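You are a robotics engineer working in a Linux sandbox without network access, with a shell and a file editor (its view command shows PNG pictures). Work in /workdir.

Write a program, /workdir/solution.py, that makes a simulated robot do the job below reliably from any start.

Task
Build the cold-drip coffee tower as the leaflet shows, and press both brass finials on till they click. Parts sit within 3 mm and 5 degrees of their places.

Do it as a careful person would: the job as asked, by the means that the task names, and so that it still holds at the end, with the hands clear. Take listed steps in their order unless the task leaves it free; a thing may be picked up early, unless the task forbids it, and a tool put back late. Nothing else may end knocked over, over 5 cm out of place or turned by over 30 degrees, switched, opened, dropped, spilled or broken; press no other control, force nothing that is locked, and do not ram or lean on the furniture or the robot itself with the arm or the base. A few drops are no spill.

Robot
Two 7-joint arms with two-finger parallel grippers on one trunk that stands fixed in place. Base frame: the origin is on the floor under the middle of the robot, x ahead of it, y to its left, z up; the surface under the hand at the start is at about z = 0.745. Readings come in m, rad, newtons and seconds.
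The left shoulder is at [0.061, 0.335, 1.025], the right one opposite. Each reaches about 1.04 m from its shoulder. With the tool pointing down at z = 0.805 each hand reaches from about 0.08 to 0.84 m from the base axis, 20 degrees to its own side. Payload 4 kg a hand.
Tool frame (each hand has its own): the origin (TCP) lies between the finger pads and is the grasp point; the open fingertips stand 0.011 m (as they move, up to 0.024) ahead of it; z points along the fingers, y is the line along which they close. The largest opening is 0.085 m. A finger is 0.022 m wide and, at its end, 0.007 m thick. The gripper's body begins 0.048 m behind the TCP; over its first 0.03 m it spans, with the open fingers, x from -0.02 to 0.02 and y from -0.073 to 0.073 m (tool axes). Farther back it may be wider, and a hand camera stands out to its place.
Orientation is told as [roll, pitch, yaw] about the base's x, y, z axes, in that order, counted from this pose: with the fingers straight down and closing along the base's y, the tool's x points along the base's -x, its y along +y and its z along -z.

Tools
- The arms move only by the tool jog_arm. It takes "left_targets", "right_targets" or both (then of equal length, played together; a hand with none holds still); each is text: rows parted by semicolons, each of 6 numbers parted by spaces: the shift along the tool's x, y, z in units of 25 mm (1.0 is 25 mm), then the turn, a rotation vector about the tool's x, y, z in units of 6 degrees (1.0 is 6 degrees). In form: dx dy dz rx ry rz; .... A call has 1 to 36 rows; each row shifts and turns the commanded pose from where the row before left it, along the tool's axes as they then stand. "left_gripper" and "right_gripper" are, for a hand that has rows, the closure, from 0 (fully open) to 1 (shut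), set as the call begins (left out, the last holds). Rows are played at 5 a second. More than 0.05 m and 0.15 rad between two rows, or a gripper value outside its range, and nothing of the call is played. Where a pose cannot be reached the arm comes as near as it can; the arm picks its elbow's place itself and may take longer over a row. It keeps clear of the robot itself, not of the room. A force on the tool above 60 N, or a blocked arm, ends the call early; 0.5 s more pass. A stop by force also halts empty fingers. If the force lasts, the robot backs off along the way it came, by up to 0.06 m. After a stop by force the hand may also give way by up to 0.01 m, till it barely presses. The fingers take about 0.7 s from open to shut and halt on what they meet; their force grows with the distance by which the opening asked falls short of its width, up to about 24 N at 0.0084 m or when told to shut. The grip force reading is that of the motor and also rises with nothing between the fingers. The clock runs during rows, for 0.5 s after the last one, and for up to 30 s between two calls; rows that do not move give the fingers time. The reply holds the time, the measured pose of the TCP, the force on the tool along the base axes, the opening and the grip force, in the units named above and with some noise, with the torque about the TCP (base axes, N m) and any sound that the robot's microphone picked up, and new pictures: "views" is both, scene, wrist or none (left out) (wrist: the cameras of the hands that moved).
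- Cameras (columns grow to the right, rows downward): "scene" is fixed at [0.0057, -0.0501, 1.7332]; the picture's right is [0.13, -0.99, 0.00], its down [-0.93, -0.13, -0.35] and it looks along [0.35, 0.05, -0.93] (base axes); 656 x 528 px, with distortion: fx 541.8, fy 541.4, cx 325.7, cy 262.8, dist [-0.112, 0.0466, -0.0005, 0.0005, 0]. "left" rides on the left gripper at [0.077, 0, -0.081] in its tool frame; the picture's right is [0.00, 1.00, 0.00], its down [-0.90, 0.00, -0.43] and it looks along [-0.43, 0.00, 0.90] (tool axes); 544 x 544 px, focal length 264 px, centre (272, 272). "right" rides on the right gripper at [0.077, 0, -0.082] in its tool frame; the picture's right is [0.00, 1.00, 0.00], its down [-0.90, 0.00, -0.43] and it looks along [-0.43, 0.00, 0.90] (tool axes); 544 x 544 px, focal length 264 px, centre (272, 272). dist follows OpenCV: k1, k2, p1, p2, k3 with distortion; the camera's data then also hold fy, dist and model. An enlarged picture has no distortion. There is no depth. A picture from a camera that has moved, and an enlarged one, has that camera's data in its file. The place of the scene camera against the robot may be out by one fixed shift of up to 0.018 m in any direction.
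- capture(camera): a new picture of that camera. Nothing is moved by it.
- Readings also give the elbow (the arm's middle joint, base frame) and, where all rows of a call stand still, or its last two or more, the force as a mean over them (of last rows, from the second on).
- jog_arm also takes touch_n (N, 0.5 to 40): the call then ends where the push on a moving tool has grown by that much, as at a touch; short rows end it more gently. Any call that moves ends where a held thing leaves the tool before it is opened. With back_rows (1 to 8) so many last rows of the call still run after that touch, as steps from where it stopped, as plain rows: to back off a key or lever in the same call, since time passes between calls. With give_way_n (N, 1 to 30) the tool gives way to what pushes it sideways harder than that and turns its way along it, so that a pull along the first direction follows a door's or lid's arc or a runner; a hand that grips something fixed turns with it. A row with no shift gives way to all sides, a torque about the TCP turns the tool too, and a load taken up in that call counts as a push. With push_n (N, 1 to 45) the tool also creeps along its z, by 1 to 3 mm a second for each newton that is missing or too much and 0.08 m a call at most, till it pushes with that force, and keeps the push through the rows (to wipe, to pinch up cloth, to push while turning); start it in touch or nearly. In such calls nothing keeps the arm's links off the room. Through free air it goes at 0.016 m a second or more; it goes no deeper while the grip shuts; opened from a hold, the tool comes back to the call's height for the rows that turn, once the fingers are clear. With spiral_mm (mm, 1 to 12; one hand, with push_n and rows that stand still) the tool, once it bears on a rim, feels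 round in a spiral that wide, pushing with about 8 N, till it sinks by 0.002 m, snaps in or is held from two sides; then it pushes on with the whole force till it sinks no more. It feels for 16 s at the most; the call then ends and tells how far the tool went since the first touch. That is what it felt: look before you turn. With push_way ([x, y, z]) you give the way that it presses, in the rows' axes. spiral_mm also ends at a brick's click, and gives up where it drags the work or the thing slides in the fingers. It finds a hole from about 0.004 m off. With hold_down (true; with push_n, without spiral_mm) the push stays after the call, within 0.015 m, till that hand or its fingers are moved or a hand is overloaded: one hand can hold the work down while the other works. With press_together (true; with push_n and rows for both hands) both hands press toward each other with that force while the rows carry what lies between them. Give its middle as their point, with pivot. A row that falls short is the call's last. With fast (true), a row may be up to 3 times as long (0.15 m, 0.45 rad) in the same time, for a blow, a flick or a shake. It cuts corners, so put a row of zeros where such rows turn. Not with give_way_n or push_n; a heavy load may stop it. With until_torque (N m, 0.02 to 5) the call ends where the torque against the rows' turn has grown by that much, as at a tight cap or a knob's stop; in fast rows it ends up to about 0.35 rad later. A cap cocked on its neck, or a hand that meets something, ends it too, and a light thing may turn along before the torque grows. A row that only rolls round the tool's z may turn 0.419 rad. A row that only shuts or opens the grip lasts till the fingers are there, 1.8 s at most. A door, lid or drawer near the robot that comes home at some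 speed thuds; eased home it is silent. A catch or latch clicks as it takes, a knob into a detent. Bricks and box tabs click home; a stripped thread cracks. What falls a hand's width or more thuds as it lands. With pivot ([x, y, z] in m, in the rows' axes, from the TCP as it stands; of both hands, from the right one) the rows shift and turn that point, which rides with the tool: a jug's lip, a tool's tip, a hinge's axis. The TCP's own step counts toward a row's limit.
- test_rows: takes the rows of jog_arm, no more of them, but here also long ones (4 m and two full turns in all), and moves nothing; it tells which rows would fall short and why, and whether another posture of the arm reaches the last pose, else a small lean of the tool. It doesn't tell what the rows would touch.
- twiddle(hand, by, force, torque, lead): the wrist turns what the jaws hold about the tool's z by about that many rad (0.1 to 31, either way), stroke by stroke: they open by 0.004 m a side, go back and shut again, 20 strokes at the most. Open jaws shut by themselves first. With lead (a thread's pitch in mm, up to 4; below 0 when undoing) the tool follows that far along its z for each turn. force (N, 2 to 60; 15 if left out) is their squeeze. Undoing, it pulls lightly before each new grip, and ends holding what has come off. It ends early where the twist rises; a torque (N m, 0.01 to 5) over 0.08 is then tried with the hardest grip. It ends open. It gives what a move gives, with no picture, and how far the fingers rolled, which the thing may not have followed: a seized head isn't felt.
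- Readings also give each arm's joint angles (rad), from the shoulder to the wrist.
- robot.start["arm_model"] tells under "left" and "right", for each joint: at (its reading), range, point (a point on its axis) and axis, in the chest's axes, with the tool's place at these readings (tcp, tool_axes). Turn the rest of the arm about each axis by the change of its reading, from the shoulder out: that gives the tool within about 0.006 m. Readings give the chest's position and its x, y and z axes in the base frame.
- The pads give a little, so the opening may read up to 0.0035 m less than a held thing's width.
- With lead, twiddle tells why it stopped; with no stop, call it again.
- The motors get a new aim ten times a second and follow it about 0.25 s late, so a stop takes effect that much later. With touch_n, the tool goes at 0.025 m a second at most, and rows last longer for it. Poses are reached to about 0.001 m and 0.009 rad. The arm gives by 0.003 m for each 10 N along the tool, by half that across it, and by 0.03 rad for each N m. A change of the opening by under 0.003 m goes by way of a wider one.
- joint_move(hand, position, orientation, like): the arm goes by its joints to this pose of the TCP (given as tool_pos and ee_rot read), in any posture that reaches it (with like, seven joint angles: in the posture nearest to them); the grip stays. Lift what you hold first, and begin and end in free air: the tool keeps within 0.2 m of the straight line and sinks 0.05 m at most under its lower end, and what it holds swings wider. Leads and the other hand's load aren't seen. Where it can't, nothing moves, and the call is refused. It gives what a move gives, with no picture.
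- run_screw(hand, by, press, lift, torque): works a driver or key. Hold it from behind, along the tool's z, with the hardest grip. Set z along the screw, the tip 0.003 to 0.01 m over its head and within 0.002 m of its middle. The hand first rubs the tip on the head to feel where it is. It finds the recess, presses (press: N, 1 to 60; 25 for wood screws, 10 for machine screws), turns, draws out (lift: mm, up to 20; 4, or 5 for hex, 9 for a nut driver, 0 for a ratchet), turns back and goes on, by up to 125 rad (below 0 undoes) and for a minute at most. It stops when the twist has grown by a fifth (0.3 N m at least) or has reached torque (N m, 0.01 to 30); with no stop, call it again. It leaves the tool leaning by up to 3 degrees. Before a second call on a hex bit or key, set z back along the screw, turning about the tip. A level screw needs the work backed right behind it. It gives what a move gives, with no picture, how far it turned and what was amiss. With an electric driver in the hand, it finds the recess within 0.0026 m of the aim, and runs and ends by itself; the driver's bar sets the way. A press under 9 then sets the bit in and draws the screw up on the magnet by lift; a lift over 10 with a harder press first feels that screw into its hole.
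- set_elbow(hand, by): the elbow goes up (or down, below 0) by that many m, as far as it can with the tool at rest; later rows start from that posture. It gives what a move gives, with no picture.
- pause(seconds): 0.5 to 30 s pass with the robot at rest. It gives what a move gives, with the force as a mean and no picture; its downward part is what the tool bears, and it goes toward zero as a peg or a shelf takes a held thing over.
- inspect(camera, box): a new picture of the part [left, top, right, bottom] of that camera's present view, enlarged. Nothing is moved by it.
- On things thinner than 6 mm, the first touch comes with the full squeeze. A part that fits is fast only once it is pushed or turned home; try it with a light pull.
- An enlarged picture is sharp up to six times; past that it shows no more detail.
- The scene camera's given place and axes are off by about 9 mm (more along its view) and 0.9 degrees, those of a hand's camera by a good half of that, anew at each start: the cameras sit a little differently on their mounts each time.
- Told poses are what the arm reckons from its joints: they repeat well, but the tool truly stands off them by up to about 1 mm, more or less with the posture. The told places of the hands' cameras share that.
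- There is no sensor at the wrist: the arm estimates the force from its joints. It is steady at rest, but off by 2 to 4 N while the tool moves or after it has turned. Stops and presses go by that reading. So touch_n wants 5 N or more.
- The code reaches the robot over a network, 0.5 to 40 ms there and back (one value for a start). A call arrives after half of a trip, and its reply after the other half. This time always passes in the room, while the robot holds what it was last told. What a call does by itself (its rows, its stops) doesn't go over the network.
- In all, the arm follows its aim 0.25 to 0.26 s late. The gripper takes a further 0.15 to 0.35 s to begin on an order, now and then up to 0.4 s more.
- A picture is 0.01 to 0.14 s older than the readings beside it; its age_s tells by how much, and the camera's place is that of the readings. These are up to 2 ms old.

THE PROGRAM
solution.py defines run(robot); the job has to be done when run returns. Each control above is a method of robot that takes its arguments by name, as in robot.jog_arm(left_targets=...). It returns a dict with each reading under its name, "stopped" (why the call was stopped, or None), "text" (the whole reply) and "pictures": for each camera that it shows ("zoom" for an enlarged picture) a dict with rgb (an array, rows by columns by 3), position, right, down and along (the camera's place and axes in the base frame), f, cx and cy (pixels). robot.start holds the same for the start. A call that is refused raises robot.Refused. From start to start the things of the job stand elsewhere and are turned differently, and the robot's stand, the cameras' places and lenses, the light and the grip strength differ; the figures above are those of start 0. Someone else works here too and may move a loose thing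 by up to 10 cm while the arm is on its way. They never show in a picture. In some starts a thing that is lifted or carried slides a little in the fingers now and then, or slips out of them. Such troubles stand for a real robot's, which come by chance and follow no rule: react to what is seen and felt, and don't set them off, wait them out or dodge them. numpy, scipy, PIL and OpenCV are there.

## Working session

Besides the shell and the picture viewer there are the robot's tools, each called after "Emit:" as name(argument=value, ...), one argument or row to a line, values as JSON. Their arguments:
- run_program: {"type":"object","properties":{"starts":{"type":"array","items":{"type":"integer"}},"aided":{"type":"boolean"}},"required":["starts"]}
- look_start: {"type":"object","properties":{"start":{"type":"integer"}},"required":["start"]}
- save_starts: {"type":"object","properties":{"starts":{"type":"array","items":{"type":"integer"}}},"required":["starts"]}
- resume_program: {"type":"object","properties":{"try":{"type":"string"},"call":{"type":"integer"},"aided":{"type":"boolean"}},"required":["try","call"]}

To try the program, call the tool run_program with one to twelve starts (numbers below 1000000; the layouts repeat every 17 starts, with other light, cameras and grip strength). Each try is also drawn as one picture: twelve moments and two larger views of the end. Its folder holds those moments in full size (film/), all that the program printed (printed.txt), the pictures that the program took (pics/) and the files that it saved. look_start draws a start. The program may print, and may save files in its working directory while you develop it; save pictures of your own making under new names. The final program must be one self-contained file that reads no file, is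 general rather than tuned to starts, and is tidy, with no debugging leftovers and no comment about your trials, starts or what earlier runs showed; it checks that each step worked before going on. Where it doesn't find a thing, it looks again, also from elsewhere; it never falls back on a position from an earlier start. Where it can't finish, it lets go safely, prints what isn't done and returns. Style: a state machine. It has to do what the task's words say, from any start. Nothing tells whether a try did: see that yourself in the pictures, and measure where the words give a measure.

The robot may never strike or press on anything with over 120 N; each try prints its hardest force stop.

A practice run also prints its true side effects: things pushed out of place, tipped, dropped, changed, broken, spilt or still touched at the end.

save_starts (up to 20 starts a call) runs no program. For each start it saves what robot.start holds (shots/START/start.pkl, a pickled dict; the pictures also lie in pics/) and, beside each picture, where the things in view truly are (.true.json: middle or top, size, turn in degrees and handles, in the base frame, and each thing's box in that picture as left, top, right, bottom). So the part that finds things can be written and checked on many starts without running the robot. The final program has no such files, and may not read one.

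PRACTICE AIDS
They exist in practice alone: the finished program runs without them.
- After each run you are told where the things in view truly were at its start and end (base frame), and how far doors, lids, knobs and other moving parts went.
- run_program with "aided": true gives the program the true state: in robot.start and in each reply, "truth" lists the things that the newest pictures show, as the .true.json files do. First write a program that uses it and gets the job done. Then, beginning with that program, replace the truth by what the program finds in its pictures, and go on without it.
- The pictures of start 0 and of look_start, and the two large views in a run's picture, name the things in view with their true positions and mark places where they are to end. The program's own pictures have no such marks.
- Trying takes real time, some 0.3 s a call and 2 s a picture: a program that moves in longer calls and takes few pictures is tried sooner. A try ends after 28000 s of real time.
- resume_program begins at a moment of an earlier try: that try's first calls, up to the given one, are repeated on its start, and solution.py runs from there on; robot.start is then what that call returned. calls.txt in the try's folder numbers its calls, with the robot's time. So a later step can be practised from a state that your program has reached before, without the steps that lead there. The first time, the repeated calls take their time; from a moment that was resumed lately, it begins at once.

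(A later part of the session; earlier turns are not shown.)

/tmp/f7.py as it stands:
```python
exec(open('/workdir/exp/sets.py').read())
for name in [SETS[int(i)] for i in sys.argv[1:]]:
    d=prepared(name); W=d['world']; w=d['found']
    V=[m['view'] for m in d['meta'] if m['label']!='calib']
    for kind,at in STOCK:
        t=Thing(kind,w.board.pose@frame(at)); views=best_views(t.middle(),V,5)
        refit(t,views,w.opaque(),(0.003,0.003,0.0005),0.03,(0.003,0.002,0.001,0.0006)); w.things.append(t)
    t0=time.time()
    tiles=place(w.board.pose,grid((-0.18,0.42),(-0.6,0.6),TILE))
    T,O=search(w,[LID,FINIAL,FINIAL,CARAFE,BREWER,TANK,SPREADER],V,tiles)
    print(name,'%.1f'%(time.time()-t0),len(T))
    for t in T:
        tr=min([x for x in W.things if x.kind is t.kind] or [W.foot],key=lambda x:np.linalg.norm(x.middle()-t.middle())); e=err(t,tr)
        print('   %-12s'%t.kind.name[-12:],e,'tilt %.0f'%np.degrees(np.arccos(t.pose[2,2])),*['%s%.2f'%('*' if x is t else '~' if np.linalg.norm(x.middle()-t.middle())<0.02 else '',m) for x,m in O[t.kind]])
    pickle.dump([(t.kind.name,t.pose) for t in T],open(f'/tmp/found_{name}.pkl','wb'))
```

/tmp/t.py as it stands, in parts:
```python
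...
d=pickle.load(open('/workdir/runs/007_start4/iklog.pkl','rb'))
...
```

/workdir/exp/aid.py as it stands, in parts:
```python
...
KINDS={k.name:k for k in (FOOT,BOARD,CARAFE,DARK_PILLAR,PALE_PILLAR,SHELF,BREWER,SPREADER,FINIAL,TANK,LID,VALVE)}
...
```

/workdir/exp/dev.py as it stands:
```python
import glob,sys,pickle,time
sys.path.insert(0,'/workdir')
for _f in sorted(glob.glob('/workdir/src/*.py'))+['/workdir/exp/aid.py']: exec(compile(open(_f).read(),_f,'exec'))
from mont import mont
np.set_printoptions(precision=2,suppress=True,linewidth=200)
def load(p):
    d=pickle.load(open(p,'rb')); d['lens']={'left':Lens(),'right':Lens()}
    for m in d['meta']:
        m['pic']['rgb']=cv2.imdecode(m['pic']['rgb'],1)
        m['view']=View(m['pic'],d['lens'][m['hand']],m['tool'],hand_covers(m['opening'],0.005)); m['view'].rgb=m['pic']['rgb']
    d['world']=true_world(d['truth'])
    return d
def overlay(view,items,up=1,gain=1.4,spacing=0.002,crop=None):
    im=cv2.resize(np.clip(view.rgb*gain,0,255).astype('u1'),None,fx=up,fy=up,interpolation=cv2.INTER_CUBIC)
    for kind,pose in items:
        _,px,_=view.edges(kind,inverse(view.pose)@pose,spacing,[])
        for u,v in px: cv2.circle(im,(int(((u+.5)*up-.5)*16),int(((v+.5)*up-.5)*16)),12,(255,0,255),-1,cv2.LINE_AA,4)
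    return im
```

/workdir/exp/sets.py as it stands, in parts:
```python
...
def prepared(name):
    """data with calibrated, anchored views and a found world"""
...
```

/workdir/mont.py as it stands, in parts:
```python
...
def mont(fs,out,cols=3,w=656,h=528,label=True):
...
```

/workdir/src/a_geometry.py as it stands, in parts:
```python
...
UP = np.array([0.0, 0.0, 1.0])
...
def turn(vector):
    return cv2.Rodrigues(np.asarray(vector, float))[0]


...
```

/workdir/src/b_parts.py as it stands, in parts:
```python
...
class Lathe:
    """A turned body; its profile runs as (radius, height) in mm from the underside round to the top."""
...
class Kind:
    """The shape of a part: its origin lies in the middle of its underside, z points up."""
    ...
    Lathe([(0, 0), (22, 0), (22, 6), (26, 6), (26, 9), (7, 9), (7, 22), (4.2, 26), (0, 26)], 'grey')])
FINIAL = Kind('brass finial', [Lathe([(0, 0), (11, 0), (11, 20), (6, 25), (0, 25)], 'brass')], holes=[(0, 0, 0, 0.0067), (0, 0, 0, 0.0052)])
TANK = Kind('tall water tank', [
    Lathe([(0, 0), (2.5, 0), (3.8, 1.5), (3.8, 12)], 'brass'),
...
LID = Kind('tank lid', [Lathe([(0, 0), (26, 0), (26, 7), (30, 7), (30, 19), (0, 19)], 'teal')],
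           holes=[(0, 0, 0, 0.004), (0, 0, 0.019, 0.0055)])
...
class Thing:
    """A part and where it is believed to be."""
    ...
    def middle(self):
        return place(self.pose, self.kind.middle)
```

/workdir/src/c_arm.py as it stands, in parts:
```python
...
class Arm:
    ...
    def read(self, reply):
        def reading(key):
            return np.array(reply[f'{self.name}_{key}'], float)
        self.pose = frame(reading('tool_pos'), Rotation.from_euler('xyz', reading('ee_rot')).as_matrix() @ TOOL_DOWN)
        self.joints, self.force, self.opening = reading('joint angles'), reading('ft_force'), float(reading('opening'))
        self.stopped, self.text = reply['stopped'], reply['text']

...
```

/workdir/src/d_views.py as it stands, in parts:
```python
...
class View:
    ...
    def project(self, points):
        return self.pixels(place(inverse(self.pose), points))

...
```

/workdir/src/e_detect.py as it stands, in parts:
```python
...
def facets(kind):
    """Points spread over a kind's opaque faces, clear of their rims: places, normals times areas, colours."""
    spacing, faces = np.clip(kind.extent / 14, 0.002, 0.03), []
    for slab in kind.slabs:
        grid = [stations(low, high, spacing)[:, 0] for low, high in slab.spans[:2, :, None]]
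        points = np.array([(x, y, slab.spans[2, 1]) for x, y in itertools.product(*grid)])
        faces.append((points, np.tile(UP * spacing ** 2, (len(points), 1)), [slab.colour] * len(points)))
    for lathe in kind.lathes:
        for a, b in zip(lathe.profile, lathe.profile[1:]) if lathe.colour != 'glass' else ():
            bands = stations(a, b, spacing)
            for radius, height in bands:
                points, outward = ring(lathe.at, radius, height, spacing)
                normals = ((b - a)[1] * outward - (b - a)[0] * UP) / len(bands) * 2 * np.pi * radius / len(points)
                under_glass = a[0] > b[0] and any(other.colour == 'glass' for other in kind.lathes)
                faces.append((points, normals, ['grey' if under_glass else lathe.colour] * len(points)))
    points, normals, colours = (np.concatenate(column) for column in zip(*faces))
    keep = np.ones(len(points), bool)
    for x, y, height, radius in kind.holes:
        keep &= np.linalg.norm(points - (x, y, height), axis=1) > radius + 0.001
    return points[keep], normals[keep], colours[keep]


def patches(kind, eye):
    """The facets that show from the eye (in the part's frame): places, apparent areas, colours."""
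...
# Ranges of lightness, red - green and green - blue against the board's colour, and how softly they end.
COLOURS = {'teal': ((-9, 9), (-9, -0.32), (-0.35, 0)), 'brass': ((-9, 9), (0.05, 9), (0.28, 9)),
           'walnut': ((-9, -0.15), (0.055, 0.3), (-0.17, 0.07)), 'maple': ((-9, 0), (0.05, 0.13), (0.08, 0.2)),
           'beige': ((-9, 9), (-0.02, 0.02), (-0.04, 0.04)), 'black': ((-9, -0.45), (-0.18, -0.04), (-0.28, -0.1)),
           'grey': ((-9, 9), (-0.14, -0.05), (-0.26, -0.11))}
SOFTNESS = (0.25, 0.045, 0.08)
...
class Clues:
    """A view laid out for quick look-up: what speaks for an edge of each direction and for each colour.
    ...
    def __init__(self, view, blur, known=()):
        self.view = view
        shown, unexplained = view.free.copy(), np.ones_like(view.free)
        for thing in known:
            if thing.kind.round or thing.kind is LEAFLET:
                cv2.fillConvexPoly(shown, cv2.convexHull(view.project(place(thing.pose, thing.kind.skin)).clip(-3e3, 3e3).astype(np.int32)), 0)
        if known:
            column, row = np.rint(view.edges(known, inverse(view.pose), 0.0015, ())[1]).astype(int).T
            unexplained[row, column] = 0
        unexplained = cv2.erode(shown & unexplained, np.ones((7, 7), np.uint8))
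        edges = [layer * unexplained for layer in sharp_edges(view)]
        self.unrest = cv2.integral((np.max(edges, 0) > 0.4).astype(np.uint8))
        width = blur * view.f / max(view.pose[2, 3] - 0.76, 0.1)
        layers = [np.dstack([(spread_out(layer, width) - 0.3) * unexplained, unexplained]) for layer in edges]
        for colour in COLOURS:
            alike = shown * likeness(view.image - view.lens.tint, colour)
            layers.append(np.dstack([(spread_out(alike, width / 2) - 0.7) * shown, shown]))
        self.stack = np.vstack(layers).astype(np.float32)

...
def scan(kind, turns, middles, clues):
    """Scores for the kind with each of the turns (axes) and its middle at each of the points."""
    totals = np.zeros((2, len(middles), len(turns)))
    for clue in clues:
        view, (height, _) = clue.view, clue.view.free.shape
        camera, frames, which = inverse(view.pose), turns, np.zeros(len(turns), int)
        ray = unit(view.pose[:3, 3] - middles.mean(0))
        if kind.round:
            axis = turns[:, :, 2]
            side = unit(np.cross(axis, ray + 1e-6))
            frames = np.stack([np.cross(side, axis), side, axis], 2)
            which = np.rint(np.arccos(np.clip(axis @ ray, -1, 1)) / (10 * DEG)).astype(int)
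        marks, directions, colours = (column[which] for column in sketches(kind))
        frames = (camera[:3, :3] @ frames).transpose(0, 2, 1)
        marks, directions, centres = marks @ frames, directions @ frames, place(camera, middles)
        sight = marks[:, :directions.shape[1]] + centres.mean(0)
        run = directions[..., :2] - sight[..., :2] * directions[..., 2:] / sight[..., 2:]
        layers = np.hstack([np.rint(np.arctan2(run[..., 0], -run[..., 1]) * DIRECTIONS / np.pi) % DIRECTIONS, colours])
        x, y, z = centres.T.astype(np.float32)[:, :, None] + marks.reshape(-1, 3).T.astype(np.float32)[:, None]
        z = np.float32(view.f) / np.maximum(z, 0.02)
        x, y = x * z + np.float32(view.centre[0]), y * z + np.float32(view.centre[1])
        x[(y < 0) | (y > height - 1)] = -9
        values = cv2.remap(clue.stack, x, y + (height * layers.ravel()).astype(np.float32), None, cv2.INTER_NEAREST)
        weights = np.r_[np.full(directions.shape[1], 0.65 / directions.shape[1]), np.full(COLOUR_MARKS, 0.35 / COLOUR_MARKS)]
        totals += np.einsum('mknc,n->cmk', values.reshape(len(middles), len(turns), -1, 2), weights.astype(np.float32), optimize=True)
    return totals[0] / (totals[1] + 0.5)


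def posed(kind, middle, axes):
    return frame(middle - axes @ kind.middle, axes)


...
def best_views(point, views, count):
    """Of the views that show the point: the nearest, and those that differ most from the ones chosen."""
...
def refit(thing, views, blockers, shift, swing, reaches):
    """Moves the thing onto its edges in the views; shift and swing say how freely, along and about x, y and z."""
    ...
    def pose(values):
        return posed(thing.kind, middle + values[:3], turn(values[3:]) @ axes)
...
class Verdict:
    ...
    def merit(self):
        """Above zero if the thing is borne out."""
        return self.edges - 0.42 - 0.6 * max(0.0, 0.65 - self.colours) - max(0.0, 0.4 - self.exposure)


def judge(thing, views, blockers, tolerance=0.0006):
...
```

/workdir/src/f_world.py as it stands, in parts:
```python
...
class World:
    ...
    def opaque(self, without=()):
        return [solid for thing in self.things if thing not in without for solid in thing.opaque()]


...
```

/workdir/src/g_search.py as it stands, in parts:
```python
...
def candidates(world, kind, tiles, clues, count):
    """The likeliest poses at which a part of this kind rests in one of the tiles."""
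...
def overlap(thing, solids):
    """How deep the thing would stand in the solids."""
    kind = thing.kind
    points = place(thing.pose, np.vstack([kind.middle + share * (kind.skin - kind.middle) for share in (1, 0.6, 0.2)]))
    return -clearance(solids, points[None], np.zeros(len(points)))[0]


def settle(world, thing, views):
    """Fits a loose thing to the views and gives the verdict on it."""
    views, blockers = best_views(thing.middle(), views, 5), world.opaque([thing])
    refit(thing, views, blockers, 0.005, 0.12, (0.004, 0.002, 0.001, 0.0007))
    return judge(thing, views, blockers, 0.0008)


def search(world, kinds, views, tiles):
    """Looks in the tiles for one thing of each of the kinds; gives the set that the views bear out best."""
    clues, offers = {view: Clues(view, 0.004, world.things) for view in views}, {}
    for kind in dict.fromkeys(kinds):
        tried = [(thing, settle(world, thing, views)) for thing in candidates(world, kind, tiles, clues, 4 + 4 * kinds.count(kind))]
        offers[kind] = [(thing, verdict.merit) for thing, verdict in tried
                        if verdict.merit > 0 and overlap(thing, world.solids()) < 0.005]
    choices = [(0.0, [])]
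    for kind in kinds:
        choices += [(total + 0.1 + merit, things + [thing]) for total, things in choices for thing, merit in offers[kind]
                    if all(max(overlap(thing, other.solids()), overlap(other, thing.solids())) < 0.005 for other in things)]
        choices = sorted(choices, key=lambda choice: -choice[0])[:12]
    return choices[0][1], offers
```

View /tmp/m.png

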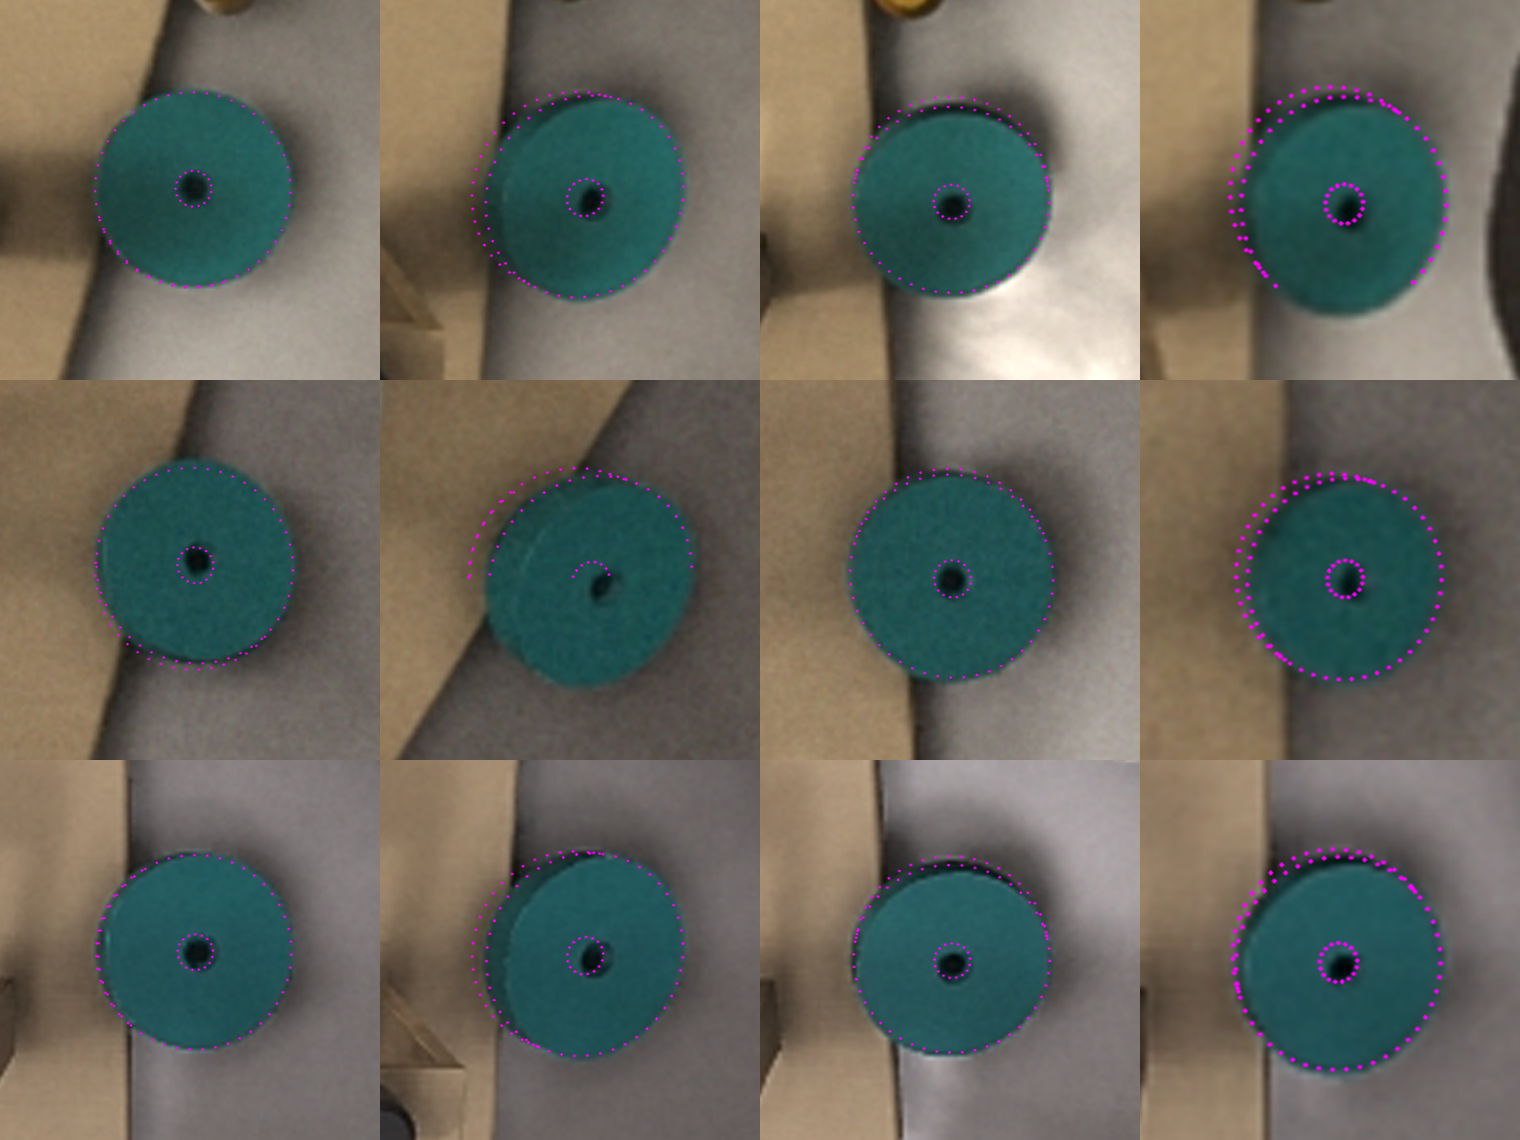

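```bash
cd /workdir && python - <<'E'
s=open('src/g_search.py').read()
s=s.replace("""def search(world, kinds""","""def polish(world, thing, views):
    \"\"\"The same; a thing that seems to reach into another is also tried leaning on it.\"\"\"
    solids = world.solids([thing])
    tries = [(thing, settle(world, thing, views))]
    if overlap(thing, solids) > 0.002:
        for heading in np.arange(8) * np.pi / 4:
            lean = min(0.3, 0.009 / thing.kind.extent)
            axes = turn(lean * np.array([np.cos(heading), np.sin(heading), 0])) @ thing.pose[:3, :3]
            leaning = Thing(thing.kind, posed(thing.kind, thing.middle() + UP * 0.006, axes))
            if overlap(leaning, solids) < 0.004:
                tries.append((leaning, settle(world, leaning, views, thing)))
    best, verdict = max(tries, key=lambda pair: pair[1].merit - 25 * max(overlap(pair[0], solids) - 0.002, 0))
    thing.pose = best.pose
    return verdict


def search(world, kinds""")
s=s.replace("def settle(world, thing, views):","def settle(world, thing, views, instead=None):")
s=s.replace("world.opaque([thing])\n    refit(thing, views, blockers, 0.005","world.opaque([thing, instead])\n    refit(thing, views, blockers, 0.005")
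s=s.replace("if verdict.merit > 0 and overlap(thing, world.solids()) < 0.005]","if verdict.merit > -0.04 and overlap(thing, world.solids()) < 0.008]")
open('src/g_search.py','w').write(s)
s=open('/tmp/f7.py').read()
s=s.replace("    for t in T:\n","    w.things+=T\n    for t in T:\n        o=overlap(t,w.solids([t])); j=polish(w,t,[m['view'] for m in d['meta']]); print('   %4.1f %4.1f %.2f'%(o*1000,overlap(t,w.solids([t]))*1000,j.merit),end='')\n")
open('/tmp/f7.py','w').write(s)
E
(python /tmp/f7.py 0 1 2 3 4 > /tmp/a.txt & python /tmp/f7.py 5 6 7 8 9 > /tmp/b.txt; wait; cat /tmp/a.txt /tmp/b.txt | cut -c1-130)
```

```text
011_start17 37.7 7
    0.6  0.7 0.26   tank lid     [2.  1.2 0.5 2.9] tilt 3 *0.26 ~0.05
   -1.3 -1.3 0.21   brass finial [1.8 1.8 1.4 1. ] tilt 1 0.20 -0.02 ~0.09 *0.21 0.07 ~0.02 ~0.12
   -0.3 -0.3 0.20   brass finial [1.9 2.1 0.4 1.4] tilt 1 *0.20 ~-0.02 0.09 0.21 ~0.07 0.02 0.12
   -2.1 -2.1 0.13   carafe       [0.8 2.5 2.2 0.4] tilt 0 *0.13 ~-0.03
   -0.8 -0.8 0.17   rew cylinder [0.6 2.9 0.3 0.5] tilt 1 *0.17 ~0.00 0.01 -0.02 -0.03
   -1.0 -1.4 0.29   l water tank [1.4 1.6 1.3 0.2] tilt 0 *0.15
   -0.1 -0.1 0.24   rip spreader [0.9 2.5 1.6 0.6] tilt 1 *0.24 0.15 0.14 ~-0.01 ~0.06 -0.04
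011_start35 33.2 7
   -0.3 -0.4 0.28   tank lid     [ 1.1 -0.8  0.4  0.5] tilt 1 *0.28 ~0.07
   -1.6 -1.4 0.24   brass finial [-0.1  0.4  1.4  1.3] tilt 1 0.13 0.06 0.06 *0.24 ~-0.00 ~0.14 -0.04
   -1.3 -1.7 0.15   brass finial [0.1 0.5 1.8 2. ] tilt 2 *0.13 ~0.06 ~0.06 0.24 -0.00 0.14 ~-0.04
   -2.7 -2.7 0.07   carafe       [0.2 0.5 2.6 0.3] tilt 0 *0.07
   -1.5 -1.5 0.11   rew cylinder [ -0.5   0.7   1.9 179.1] tilt 89 *0.11 -0.01
   -0.9 -0.9 0.14   l water tank [ 0.4 -0.   0.8  0.5] tilt 1 *0.14
   -1.8 -2.5 0.21   rip spreader [0.3 0.5 2.2 1.1] tilt 1 *0.19 ~0.02
011_start53 36.6 7
    0.6  0.6 0.21   tank lid     [ 0.6 -1.1  0.3  1.4] tilt 1 *0.21 ~0.05
    2.1  2.0 0.22   brass finial [-1.   0.5 -1.5  5.3] tilt 87 *0.22 0.14 0.12 0.08 ~0.09 -0.03
    0.0 -0.9 0.13   brass finial [-0.3 -0.6  1.5  1.7] tilt 2 0.22 *0.14 ~0.12 ~0.08 0.09 ~-0.03
   -2.3 -2.4 0.13   carafe       [1.4 0.5 2.8 0.4] tilt 0 *0.14
   -1.1 -1.1 0.16   rew cylinder [1.1 0.9 0.9 0.5] tilt 1 *0.16
   -1.3 -1.3 0.09   l water tank [-0.  -0.3  1.6  0.6] tilt 1 *0.09
   -1.8 -2.1 0.20   rip spreader [1.2 0.2 2.1 0.5] tilt 1 *0.21 0.16 0.16 0.17 0.17 ~-0.03
011_start71 35.3 7
    0.8  0.7 0.24   tank lid     [-1.  -1.4 -0.8  0.8] tilt 1 *0.24 ~0.09 0.02
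   -0.2 -2.2 0.12   brass finial [-0.5 -0.4  2.   1.6] tilt 2 *0.14 ~0.11 0.09 ~-0.03 -0.04 -0.04 0.01 ~0.01 -0.02
    0.9  1.4 0.10   brass finial [-1.  -1.2 -1.   5.1] tilt 5 0.14 0.11 *0.09 -0.03 ~-0.04 ~-0.04 0.01 0.01 -0.02
   -0.9 -0.8 0.03   carafe       [ -0.4   1.8   0.2 178.9] tilt 91 *0.03
   -1.3 -1.4 0.09   rew cylinder [-0.3  0.3  0.4  0.7] tilt 1 *0.09
   -0.6 -0.7 0.14   l water tank [ 0.4 -0.8  0.2  0.5] tilt 0 *0.12
   -2.1 -2.1 0.17   rip spreader [-0.   0.2  1.5  1.3] tilt 1 *0.17 0.08 0.08 0.08
011_start5 39.0 7
    2.8  1.0 0.21   tank lid     [-0.2 -1.8 -0.4 19.7] tilt 17 *0.21 ~0.06
    0.6  0.7 0.21   brass finial [-0.3 -0.5  0.5  4.2] tilt 4 0.14 *0.21 -0.02 ~-0.00 ~0.21 -0.01 -0.00 ~0.00
   -0.2 -0.1 0.14   brass finial [ 0.9 -1.4  0.9  2.2] tilt 2 *0.14 0.21 ~-0.02 -0.00 0.21 ~-0.01 ~-0.00 0.00
   -2.4 -2.4 0.18   carafe       [-0.4  0.8  3.   0.4] tilt 0 -0.04 *0.18 ~-0.01
   -0.5 -0.5 0.17   rew cylinder [-0.6  0.4  0.4  0.5] tilt 0 *0.17
   -0.8 -1.0 0.26   l water tank [ 0.5 -0.8  1.4  0.2] tilt 0 *0.10
   -1.2 -1.9 0.26   rip spreader [-0.   0.3  2.3  1.2] tilt 1 *0.27 0.15 ~0.10 ~0.00 0.14 0.15 ~-0.02 -0.03
011_start9 32.6 7
    2.6  1.9 0.22   tank lid     [ 0.1 -0.4 -1.   1.6] tilt 2 *0.23 ~0.06
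    0.3  0.2 0.27   brass finial [ -0.6   0.4   0.4 175.6] tilt 86 *0.28 0.14 ~0.09 0.09 0.01
    1.1 -0.8 0.26   brass finial [-0.1  0.1  1.1  0.3] tilt 0 0.28 *0.14 0.09 ~0.09 ~0.01
   -2.5 -3.0 0.15   carafe       [-0.2  1.5  3.3  0.3] tilt 0 *0.13 ~-0.02
   -1.0 -1.0 0.18   rew cylinder [0.5 1.7 0.7 0.1] tilt 0 *0.18 0.07 -0.02 ~-0.00 -0.03
    0.4  0.5 0.18   l water tank [ 0.7 -0.5  1.1  1.5] tilt 89 *0.18
   -2.7 -2.7 0.38   rip spreader [0.1 1.5 3.1 2. ] tilt 2 *0.38 ~0.10 ~0.10 0.20 0.20
011_start10 30.6 7
   -0.2 -0.2 0.20   tank lid     [-0.1 -0.8  0.9  1.3] tilt 1 *0.20 ~0.05 0.05
   -0.7 -1.0 0.27   brass finial [-0.8 -0.2  1.2  0.2] tilt 0 *0.14 ~0.09 0.10 0.01 ~0.06 -0.01 0.07 -0.01
   -1.3 -0.5 0.24   brass finial [ 0.6 -0.4  0.8  0.7] tilt 1 0.14 0.09 *0.10 ~0.01 0.06 ~-0.01 ~0.07 ~-0.01
   -0.1 -0.1 0.12   carafe       [-0.1  1.4  0.1  1.1] tilt 91 *0.12 ~-0.01
    0.4  0.4 0.14   rew cylinder [-0.2  0.4  0.3  0.2] tilt 0 *0.14 -0.01
   -0.9 -0.9 0.13   l water tank [ -1.6  -1.5   1.  179.2] tilt 89 *0.13 0.05
   -1.0 -2.4 0.22   rip spreader [-0.3  0.4  2.4  0.9] tilt 1 *0.22 ~0.06 ~-0.01 0.12 0.14 0.01
011_start11 34.5 7
    1.1  1.2 0.25   tank lid     [-0.1 -1.5  0.4  2.9] tilt 3 *0.25 ~0.06
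    0.9 -0.5 0.18   brass finial [  0.3  -2.2   1.1 174.9] tilt 86 0.14 *0.20 0.11 0.17 0.04 ~0.11 0.01 0.01
    4.6  0.7 0.04   brass finial [ 1.8 -4.1 -1.9 92. ] tilt 92 ~0.14 0.20 ~0.11 *0.17 ~0.04 0.11 ~0.01 0.01
   -2.1 -2.1 0.10   carafe       [ 0.5 -0.2  2.5  0.4] tilt 0 *0.10
   -1.3 -1.3 0.08   rew cylinder [0.6 0.1 1.  0.5] tilt 0 *0.08 -0.01
   -0.2 -0.2 0.18   l water tank [-0.2 -1.2  0.5  0.5] tilt 0 *0.18
   -1.2 -1.3 0.18   rip spreader [ 1.5 -0.6  1.7  1.6] tilt 2 *0.16 0.10 0.11 0.10 ~0.02 -0.04
008_start13 33.4 7
    4.7  2.0 0.18   tank lid     [-0.4 -1.  -1.3 16.2] tilt 23 *0.17 ~0.02
    0.5  0.5 0.13   brass finial [ 0.6  0.1 -0.6  2.1] tilt 2 0.09 *0.12 0.03 0.11 ~0.04 0.05 0.03
   -2.3 -4.7 0.15   brass finial [  0.3  -0.3   4.4 178.5] tilt 1 ~0.09 0.12 ~0.03 *0.11 0.04 ~0.05 0.03
   -2.2 -2.3 0.13   carafe       [-0.7  0.6  1.9  0.4] tilt 0 0.01 *0.13
    5.8  2.6 0.13   rew cylinder [284.1 -40.  -12.8  93.8] tilt 94 0.11 -0.02 *0.14
   -1.0 -1.0 0.07   l water tank [-0.2 -0.5  0.5  0.4] tilt 0 *0.07 -0.01
   -1.7 -1.9 0.35   rip spreader [-0.2  0.8  1.1  0.6] tilt 1 0.10 *0.25 0.10 ~0.11 ~-0.03 ~-0.01 0.07
008_start16 36.5 7
    4.3  0.8 0.24   tank lid     [-1.2 -1.2 -0.3 15.3] tilt 18 *0.26 ~0.10
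    7.2  7.0 0.28   brass finial [-5.2 -3.  -7.6 92.9] tilt 89 ~0.26 0.20 0.12 0.14 0.01 ~0.20 ~0.02 -0.02 *0.28
    0.4 -0.5 0.29   brass finial [-0.9 -0.4  0.7  0.3] tilt 0 0.26 *0.20 ~0.12 ~0.14 ~0.01 0.20 0.02 ~-0.02 0.28
   -3.1 -3.1 0.08   carafe       [-0.1  0.7  3.3  0.3] tilt 0 *0.08
   -0.7 -0.7 0.06   rew cylinder [  0.4   0.1   1.3 179.8] tilt 90 *0.06 0.02
   -1.8 -1.8 0.27   l water tank [-0.4 -1.1  2.3  1.5] tilt 89 *0.27
   -1.1 -0.7 0.10   rip spreader [0.4 0.8 1.2 2.6] tilt 3 *0.12 ~-0.01
```

```bash
cd /workdir && cat > /tmp/f9.py <<'E'
exec(open('/workdir/exp/sets.py').read())
ims=[]
for name in ('008_start13','008_start16'):
    d=load(f'/workdir/runs/{name}/data.pkl'); W=d['world']; p=prepared(name)
    for h in p['lens']: d['lens'][h].seat=p['lens'][h].seat
    V=[m['view'] for m in d['meta']]
    T=[Thing(KINDS[n],p) for n,p in pickle.load(open(f'/tmp/found_{name}.pkl','rb'))]
    for t in [x for x in W.things if x.kind is FINIAL]+[T[0]]:
      for v in best_views(t.middle(),V,5):
        im=overlay(v,[(t.kind,t.pose)] if t.kind is LID else [],up=2,spacing=0.004); u,w=(v.project(t.middle())*2).astype(int); r=int(1.6*t.kind.extent*2*v.f/np.linalg.norm(v.pose[:3,3]-t.middle()))
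        ims.append(im[max(0,w-r):w+r,max(0,u-r):u+r])
mont(ims,'/tmp/m.png',10,200,200)
E
python /tmp/f9.py
```

```text
(no output)
```

View /tmp/m.png

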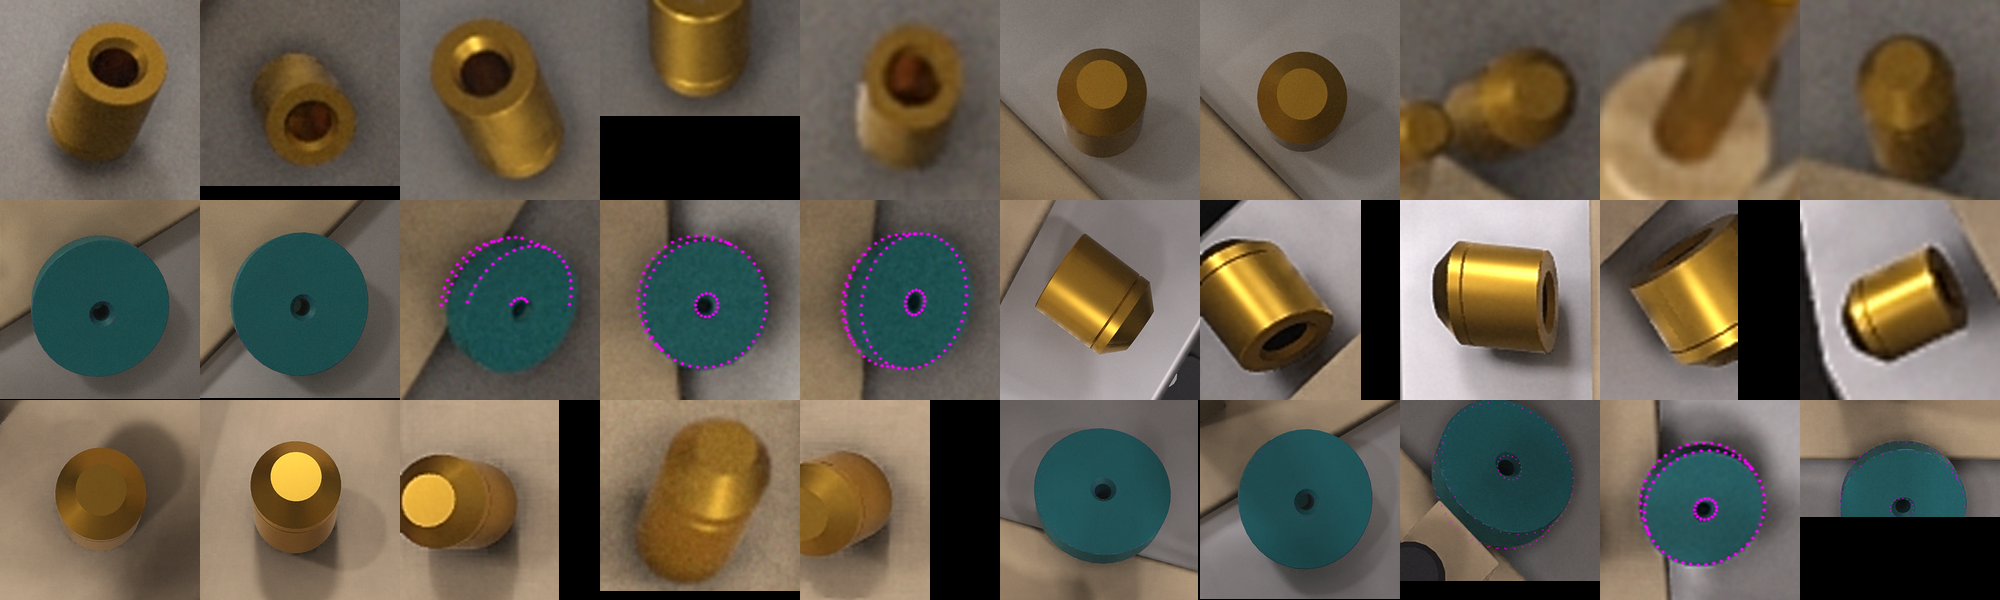

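```bash
cd /workdir && python - <<'E'
s=open('src/b_parts.py').read()
s=s.replace("""FINIAL = Kind('brass finial', [Lathe([(0, 0), (11, 0), (11, 20), (6, 25), (0, 25)], 'brass')], holes=[(0, 0, 0, 0.0067), (0, 0, 0, 0.0052)])""",
"""FINIAL = Kind('brass finial', [Lathe([(0, 0), (11, 0), (11, 20), (6, 25), (0, 25)], 'brass')],
              holes=[(0, 0, 0, 0.0067), (0, 0, 0, 0.0052)])""")
open('src/b_parts.py','w').write(s)
s=open('src/e_detect.py').read()
s=s.replace("""    for x, y, height, radius in kind.holes:
        keep &= np.linalg.norm(points - (x, y, height), axis=1) > radius + 0.001
    return points[keep], normals[keep], colours[keep]
""","""    for x, y, height, radius in kind.holes:
        away = np.linalg.norm(points - (x, y, height), axis=1)
        colours = np.where((colours == 'brass') & (away < 0.004), 'bore', colours)
        keep &= (away > radius + 0.001) | (colours == 'bore')
    return points[keep], normals[keep], colours[keep]
""")
s=s.replace("'brass': ((-9, 9), (0.05, 9), (0.28, 9)),","'brass': ((-9, 9), (0.05, 0.3), (0.28, 9)),")
s=s.replace("""'grey': ((-9, 9), (-0.14, -0.05), (-0.26, -0.11))}""","""'grey': ((-9, 9), (-0.14, -0.05), (-0.26, -0.11)), 'bore': ((-9, -0.6), (0.32, 9), (-9, 9))}""")
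s=s.replace("""           'beige': ((-9, 9), (-0.02, 0.02), (-0.04, 0.04)), 'black'""","""           'beige': ((-9, 9), (-0.02, 0.02), (-0.04, 0.04)), 'black'""")
s=s.replace("self.stack = np.vstack(layers).astype(np.float32)","self.stack = np.vstack([(100 * layer).astype(np.int8) for layer in layers])")
s=s.replace("""        totals += np.einsum('mknc,n->cmk', values.reshape(len(middles), len(turns), -1, 2), weights.astype(np.float32), optimize=True)
    return totals[0] / (totals[1] + 0.5)""","""        sums = values.reshape(-1, 2 * len(weights)).astype(np.float32) @ np.kron(weights[:, None], np.eye(2)).astype(np.float32)
        totals += sums.T.reshape(totals.shape)
    return totals[0] / (totals[1] + 50)""")
s=s.replace("return self.edges - 0.42 - 0.6 * max(0.0, 0.65 - self.colours) - max(0.0, 0.4 - self.exposure)",
"return self.edges - 0.36 - 0.2 * (1 - self.colours) - 0.4 * max(0.0, 0.6 - self.colours) - max(0.0, 0.4 - self.exposure)")
open('src/e_detect.py','w').write(s)
s=open('src/g_search.py').read()
a=s.index("def settle("); 
s=s[:a]+'''def settle(world, thing, views, instead=None):
    """Fits a loose thing to the views; gives its merit there, less a charge for reaching into other things."""
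    views, blockers = best_views(thing.middle(), views, 5), world.opaque([thing, instead])
    refit(thing, views, blockers, 0.005, 0.12, (0.004, 0.002, 0.001, 0.0007))
    depth = overlap(thing, world.solids([thing, instead]))
    return judge(thing, views, blockers, 0.0008).merit - 25 * max(depth - 0.002, 0)


def polish(world, thing, views):
    """The same; a thing that seems to reach into another is also tried leaning on it."""
    solids = world.solids([thing])
    tries = [(settle(world, thing, views), thing)]
    if overlap(thing, solids) > 0.002:
        for heading in np.arange(8) * np.pi / 4:
            lean = min(0.3, 0.009 / thing.kind.extent)
            axes = turn(lean * np.array([np.cos(heading), np.sin(heading), 0])) @ thing.pose[:3, :3]
            leaning = Thing(thing.kind, posed(thing.kind, thing.middle() + UP * 0.006, axes))
            if overlap(leaning, solids) < 0.004:
                tries.append((settle(world, leaning, views, thing), leaning))
    merit, best = max(tries, key=lambda pair: pair[0])
    thing.pose = best.pose
    return merit


def search(world, kinds, views, tiles):
    """Looks in the tiles for one thing of each of the kinds; gives the set that the views bear out best."""
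    clues, offers = {view: Clues(view, 0.004, world.things) for view in views}, {}
    for kind in dict.fromkeys(kinds):
        things = candidates(world, kind, tiles, clues, 4 + 4 * kinds.count(kind))
        offers[kind] = [(merit, thing) for thing in things for merit in [settle(world, thing, views)] if merit > 0]
    choices = [(0.0, [])]
    for kind in kinds:
        choices += [(total + 0.1 + merit, things + [thing]) for total, things in choices for merit, thing in offers[kind]
                    if all(max(overlap(thing, other.solids()), overlap(other, thing.solids())) < 0.005 for other in things)]
        choices = sorted(choices, key=lambda choice: -choice[0])[:12]
    return choices[0][1], offers
'''
open('src/g_search.py','w').write(s)
s=open('/tmp/f7.py').read()
s=s.replace("j.merit),end","j),end").replace("for x,m in O","for m,x in O")
open('/tmp/f7.py','w').write(s)
E
export OMP_NUM_THREADS=1 OPENBLAS_NUM_THREADS=1; (python /tmp/f7.py 0 1 2 3 4 > /tmp/a.txt & python /tmp/f7.py 5 6 7 8 9 > /tmp/b.txt; wait; cat /tmp/a.txt /tmp/b.txt | cut -c1-130 | grep -E "start|finial|carafe|rew|lid")
```

```text
011_start17 37.2 7
    0.6  0.7 0.32   tank lid     [2.  1.2 0.5 2.9] tilt 3 *0.32 ~0.11
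   -0.3 -0.3 0.22   brass finial [1.9 2.1 0.4 1.4] tilt 1 *0.22 0.23 0.04 0.12
   -1.3 -1.3 0.23   brass finial [1.8 1.8 1.4 1. ] tilt 1 0.22 *0.23 ~0.04 ~0.12
   -2.1 -2.1 0.18   carafe       [0.8 2.5 2.2 0.4] tilt 0 *0.18
   -0.8 -0.8 0.23   rew cylinder [0.6 2.9 0.3 0.5] tilt 1 *0.23 ~0.01 0.01
011_start35 34.0 7
   -0.3 -0.4 0.34   tank lid     [ 1.1 -0.8  0.4  0.5] tilt 1 *0.34 ~0.12
   -1.3 -1.7 0.19   brass finial [0.1 0.5 1.8 2. ] tilt 2 *0.17 ~0.00 0.25 0.04
   -1.6 -1.4 0.24   brass finial [-0.1  0.4  1.4  1.3] tilt 1 0.17 0.00 *0.25 ~0.04
   -2.7 -2.7 0.12   carafe       [0.2 0.5 2.6 0.3] tilt 0 *0.12
   -1.5 -1.5 0.14   rew cylinder [ -0.5   0.7   1.9 179.1] tilt 89 *0.14
011_start53 33.0 7
    0.6  0.6 0.27   tank lid     [ 0.6 -1.1  0.3  1.4] tilt 1 *0.27 ~0.07
    2.1  2.0 0.20   brass finial [-1.   0.5 -1.5  5.3] tilt 87 0.17 ~0.19 *0.20 0.06 ~0.10 0.05
    0.0 -0.9 0.18   brass finial [-0.3 -0.6  1.5  1.7] tilt 2 *0.17 0.19 0.20 ~0.06 0.10 ~0.05
   -2.3 -2.4 0.18   carafe       [1.4 0.5 2.8 0.4] tilt 0 *0.19
   -1.1 -1.1 0.19   rew cylinder [1.1 0.9 0.9 0.5] tilt 1 *0.19
011_start71 27.0 7
    0.8  0.7 0.29   tank lid     [-1.  -1.4 -0.8  0.8] tilt 1 *0.29 ~0.13 0.03
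   -0.2 -2.2 0.17   brass finial [-0.5 -0.4  2.   1.6] tilt 2 *0.17 0.11 ~0.04 ~0.05
    0.9  1.4 0.11   brass finial [-1.  -1.2 -1.   5.1] tilt 5 0.17 *0.11 0.04 0.05
   -0.9 -0.8 0.09   carafe       [ -0.4   1.8   0.2 178.9] tilt 91 *0.09
   -1.3 -1.4 0.12   rew cylinder [-0.3  0.3  0.4  0.7] tilt 1 *0.12 0.01
011_start5 31.7 7
    2.8  1.0 0.27   tank lid     [-0.2 -1.8 -0.4 19.7] tilt 17 *0.25 ~0.11
    0.6  0.7 0.23   brass finial [-0.3 -0.5  0.5  4.2] tilt 4 0.15 *0.23 ~0.14 ~0.01
   -0.2 -0.1 0.15   brass finial [ 0.9 -1.4  0.9  2.2] tilt 2 *0.15 0.23 0.14 0.01
   -2.4 -2.4 0.22   carafe       [-0.4  0.8  3.   0.4] tilt 0 0.01 *0.22
   -0.5 -0.5 0.21   rew cylinder [-0.6  0.4  0.4  0.5] tilt 0 *0.21
011_start9 33.3 7
    2.6  1.9 0.28   tank lid     [ 0.1 -0.4 -1.   1.6] tilt 2 *0.27 ~0.12
    0.3  0.2 0.26   brass finial [ -0.6   0.4   0.4 175.6] tilt 86 *0.26 0.18 ~0.09 0.05
    1.1 -0.8 0.31   brass finial [-0.1  0.1  1.1  0.3] tilt 0 0.26 *0.18 0.09 ~0.05
   -2.5 -3.0 0.21   carafe       [-0.2  1.5  3.3  0.3] tilt 0 *0.18
   -1.0 -1.0 0.22   rew cylinder [0.5 1.7 0.7 0.1] tilt 0 *0.23 0.03 ~0.01
011_start10 33.7 7
   -0.2 -0.2 0.25   tank lid     [-0.1 -0.8  0.9  1.3] tilt 1 *0.25 ~0.04 0.06
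   -0.7 -1.0 0.31   brass finial [-0.8 -0.2  1.2  0.2] tilt 0 *0.15 0.13 ~0.05 ~0.02 0.03
   -1.3 -0.5 0.27   brass finial [ 0.6 -0.4  0.8  0.7] tilt 1 0.15 *0.13 0.05 0.02 ~0.03
   -0.1 -0.1 0.18   carafe       [-0.1  1.4  0.1  1.1] tilt 91 *0.18 ~0.04
    0.4  0.4 0.18   rew cylinder [-0.2  0.4  0.3  0.2] tilt 0 *0.18 0.04
011_start11 32.7 7
    1.1  1.2 0.31   tank lid     [-0.1 -1.5  0.4  2.9] tilt 3 *0.31 ~0.12
    0.5 -0.1 0.29   brass finial [-0.2 -1.3  0.5  0.9] tilt 1 *0.18 ~0.11 0.21 ~0.02 0.06
   -0.0 -0.4 0.19   brass finial [-4.8 -1.7  1.3  6.7] tilt 96 0.18 0.11 *0.21 0.02 ~0.06
   -2.1 -2.1 0.14   carafe       [ 0.5 -0.2  2.5  0.4] tilt 0 *0.14
   -1.3 -1.3 0.13   rew cylinder [0.6 0.1 1.  0.5] tilt 0 *0.13 0.03 0.00
008_start13 26.0 7
    4.7  2.0 0.24   tank lid     [-0.4 -1.  -1.3 16.2] tilt 23 *0.16 ~0.08
    0.5  0.5 0.14   brass finial [ 0.6  0.1 -0.6  2.1] tilt 2 *0.14 0.08 0.12 0.04
   -2.3 -4.7 0.18   brass finial [  0.3  -0.3   4.4 178.5] tilt 1 0.14 ~0.08 *0.12 0.04
   -2.2 -2.3 0.15   carafe       [-0.7  0.6  1.9  0.4] tilt 0 *0.15
   -0.5 -0.4 0.16   rew cylinder [-0.6  0.9 -0.6  0.9] tilt 1 *0.16 0.04 0.05
008_start16 28.5 7
    4.3  0.8 0.30   tank lid     [-1.2 -1.2 -0.3 15.3] tilt 18 *0.26 ~0.15
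    1.9  0.7 0.23   brass finial [ -0.2  -0.1   1.  157.6] tilt 113 0.24 *0.29 0.13 0.01 ~0.10 0.09 ~0.14
    0.4 -0.5 0.34   brass finial [-0.9 -0.4  0.7  0.3] tilt 0 *0.24 0.29 ~0.13 ~0.01 0.10 ~0.09 0.14
   -3.1 -3.1 0.09   carafe       [-0.1  0.7  3.3  0.3] tilt 0 *0.09
   -0.7 -0.7 0.09   rew cylinder [  0.4   0.1   1.3 179.8] tilt 90 *0.09 0.07
```

```bash
cd /workdir && grep -h -m3 -i "heard" runs/010_start24/printed.txt | cut -c1-300; grep -h -i "left the tool" runs/010*/printed.txt | cut -c1-400; ls runs/010_start24 runs/010_start24/pics | head -20; head -c 600 runs/010_start24/calls.txt; python - <<'E'
import pickle
s=pickle.load(open('/workdir/shots/0/start.pkl','rb'))
print({k:(v if k not in('pictures','arm_model','text') else '...') for k,v in s.items()})
print({k:(v if k!='rgb' else v.shape) for k,v in s['pictures']['left'].items()})
E
```

```text
   push     [-0.2 -1.2  0.3] F [0.8 0.9 9.8] open 21.9 ['heard: snap'] 
   down2    [ 0.2 -0.1  0.2] F [ 0.2 -1.3  2.2] open 21.9 ['heard: snap'] STOP
<run_path>.Setback: the right arm was stopped on its way: stopped in row 7 (right hand): the held thing left the tool; the commanded pose is now the measured one
runs/010_start24:
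calls.txt
data.pkl
film
film.png
pics
printed.txt
solution.py

runs/010_start24/pics:
000_left.json
000_left.png
000_right.json
000_right.png
000_scene.json
000_scene.png
017_zoom.json
017_zoom.png
022_zoom.json
022_zoom.png
1 1.4 s jog_arm
2 9.2 s joint_move
3 10.1 s jog_arm
4 11.6 s jog_arm
5 19.9 s joint_move
6 20.9 s jog_arm
7 24.7 s jog_arm
8 24.9 s test_rows
9 27.4 s jog_arm
10 29.1 s jog_arm
11 31.6 s jog_arm
12 32.7 s jog_arm
13 32.8 s inspect
14 34.5 s jog_arm
15 36.8 s jog_arm
16 38.6 s jog_arm
17 38.6 s inspect
18 41.2 s test_rows
19 43.2 s jog_arm
20 44.9 s jog_arm
21 46.9 s jog_arm
22 48.6 s jog_arm
23 50.4 s jog_arm
24 52.1 s jog_arm
25 54.4 s jog_arm
26 56.0 s jog_arm
27 56.0 s inspect
28 58.4 s jog_arm
29 58.5 s inspect
30 59.6 s jog_arm
31 61.3 s jog_arm
32 63.1 s jog_arm
33 63.1 s inspect
34 67.3{'stopped': None, 'text': '...', 'time_s': 0.0, 'left_tool_pos': [0.438, 0.1415, 1.0641], 'left_ee_rot': [0.0, 0.0, 0.002], 'left_ft_force': [0.0, 0.0, 0.0], 'left_wrist_torque': [0.0, 0.0, 0.0], 'left_opening': 0.0853, 'left_grip_force': 0.0, 'left_joint angles': [0.15, 0.304, -0.428, 1.468, 0.127, 1.396, 2.557], 'left_elbow': [0.1828, 0.317, 1.4272], 'right_tool_pos': [0.4859, -0.2437, 1.0582], 'right_ee_rot': [0.0, -0.002, 0.0], 'right_ft_force': [0.0, 0.0, 0.0], 'right_wrist_torque': [0.0, 0.0, 0.0], 'right_opening': 0.0853, 'right_grip_force': 0.1, 'right_joint angles': [-0.496, 0.529, -1.152, 1.431, 0.482, 1.487, 2.499], 'right_elbow': [0.238, -0.4369, 1.3911], 'chest position': [0.0002, 0.0, 1.0248], 'chest axes': [[1.0, 0.0004, 0.0], [-0.0004, 1.0, 0.0], [0.0, 0.0, 1.0]], 'pictures': '...', 'arm_model': '...'}
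{'position': array([0.3614, 0.141 , 1.1451]), 'right': array([-2.1e-03,  1.0e+00, -2.0e-04]), 'down': array([0.9027, 0.0019, 0.4301]), 'along': array([ 4.301e-01,  8.000e-04, -9.027e-01]), 'f': 264.1, 'cx': 272.0, 'cy': 272.0, 'age_s': 0.043, 'rgb': (544, 544, 3)}
```

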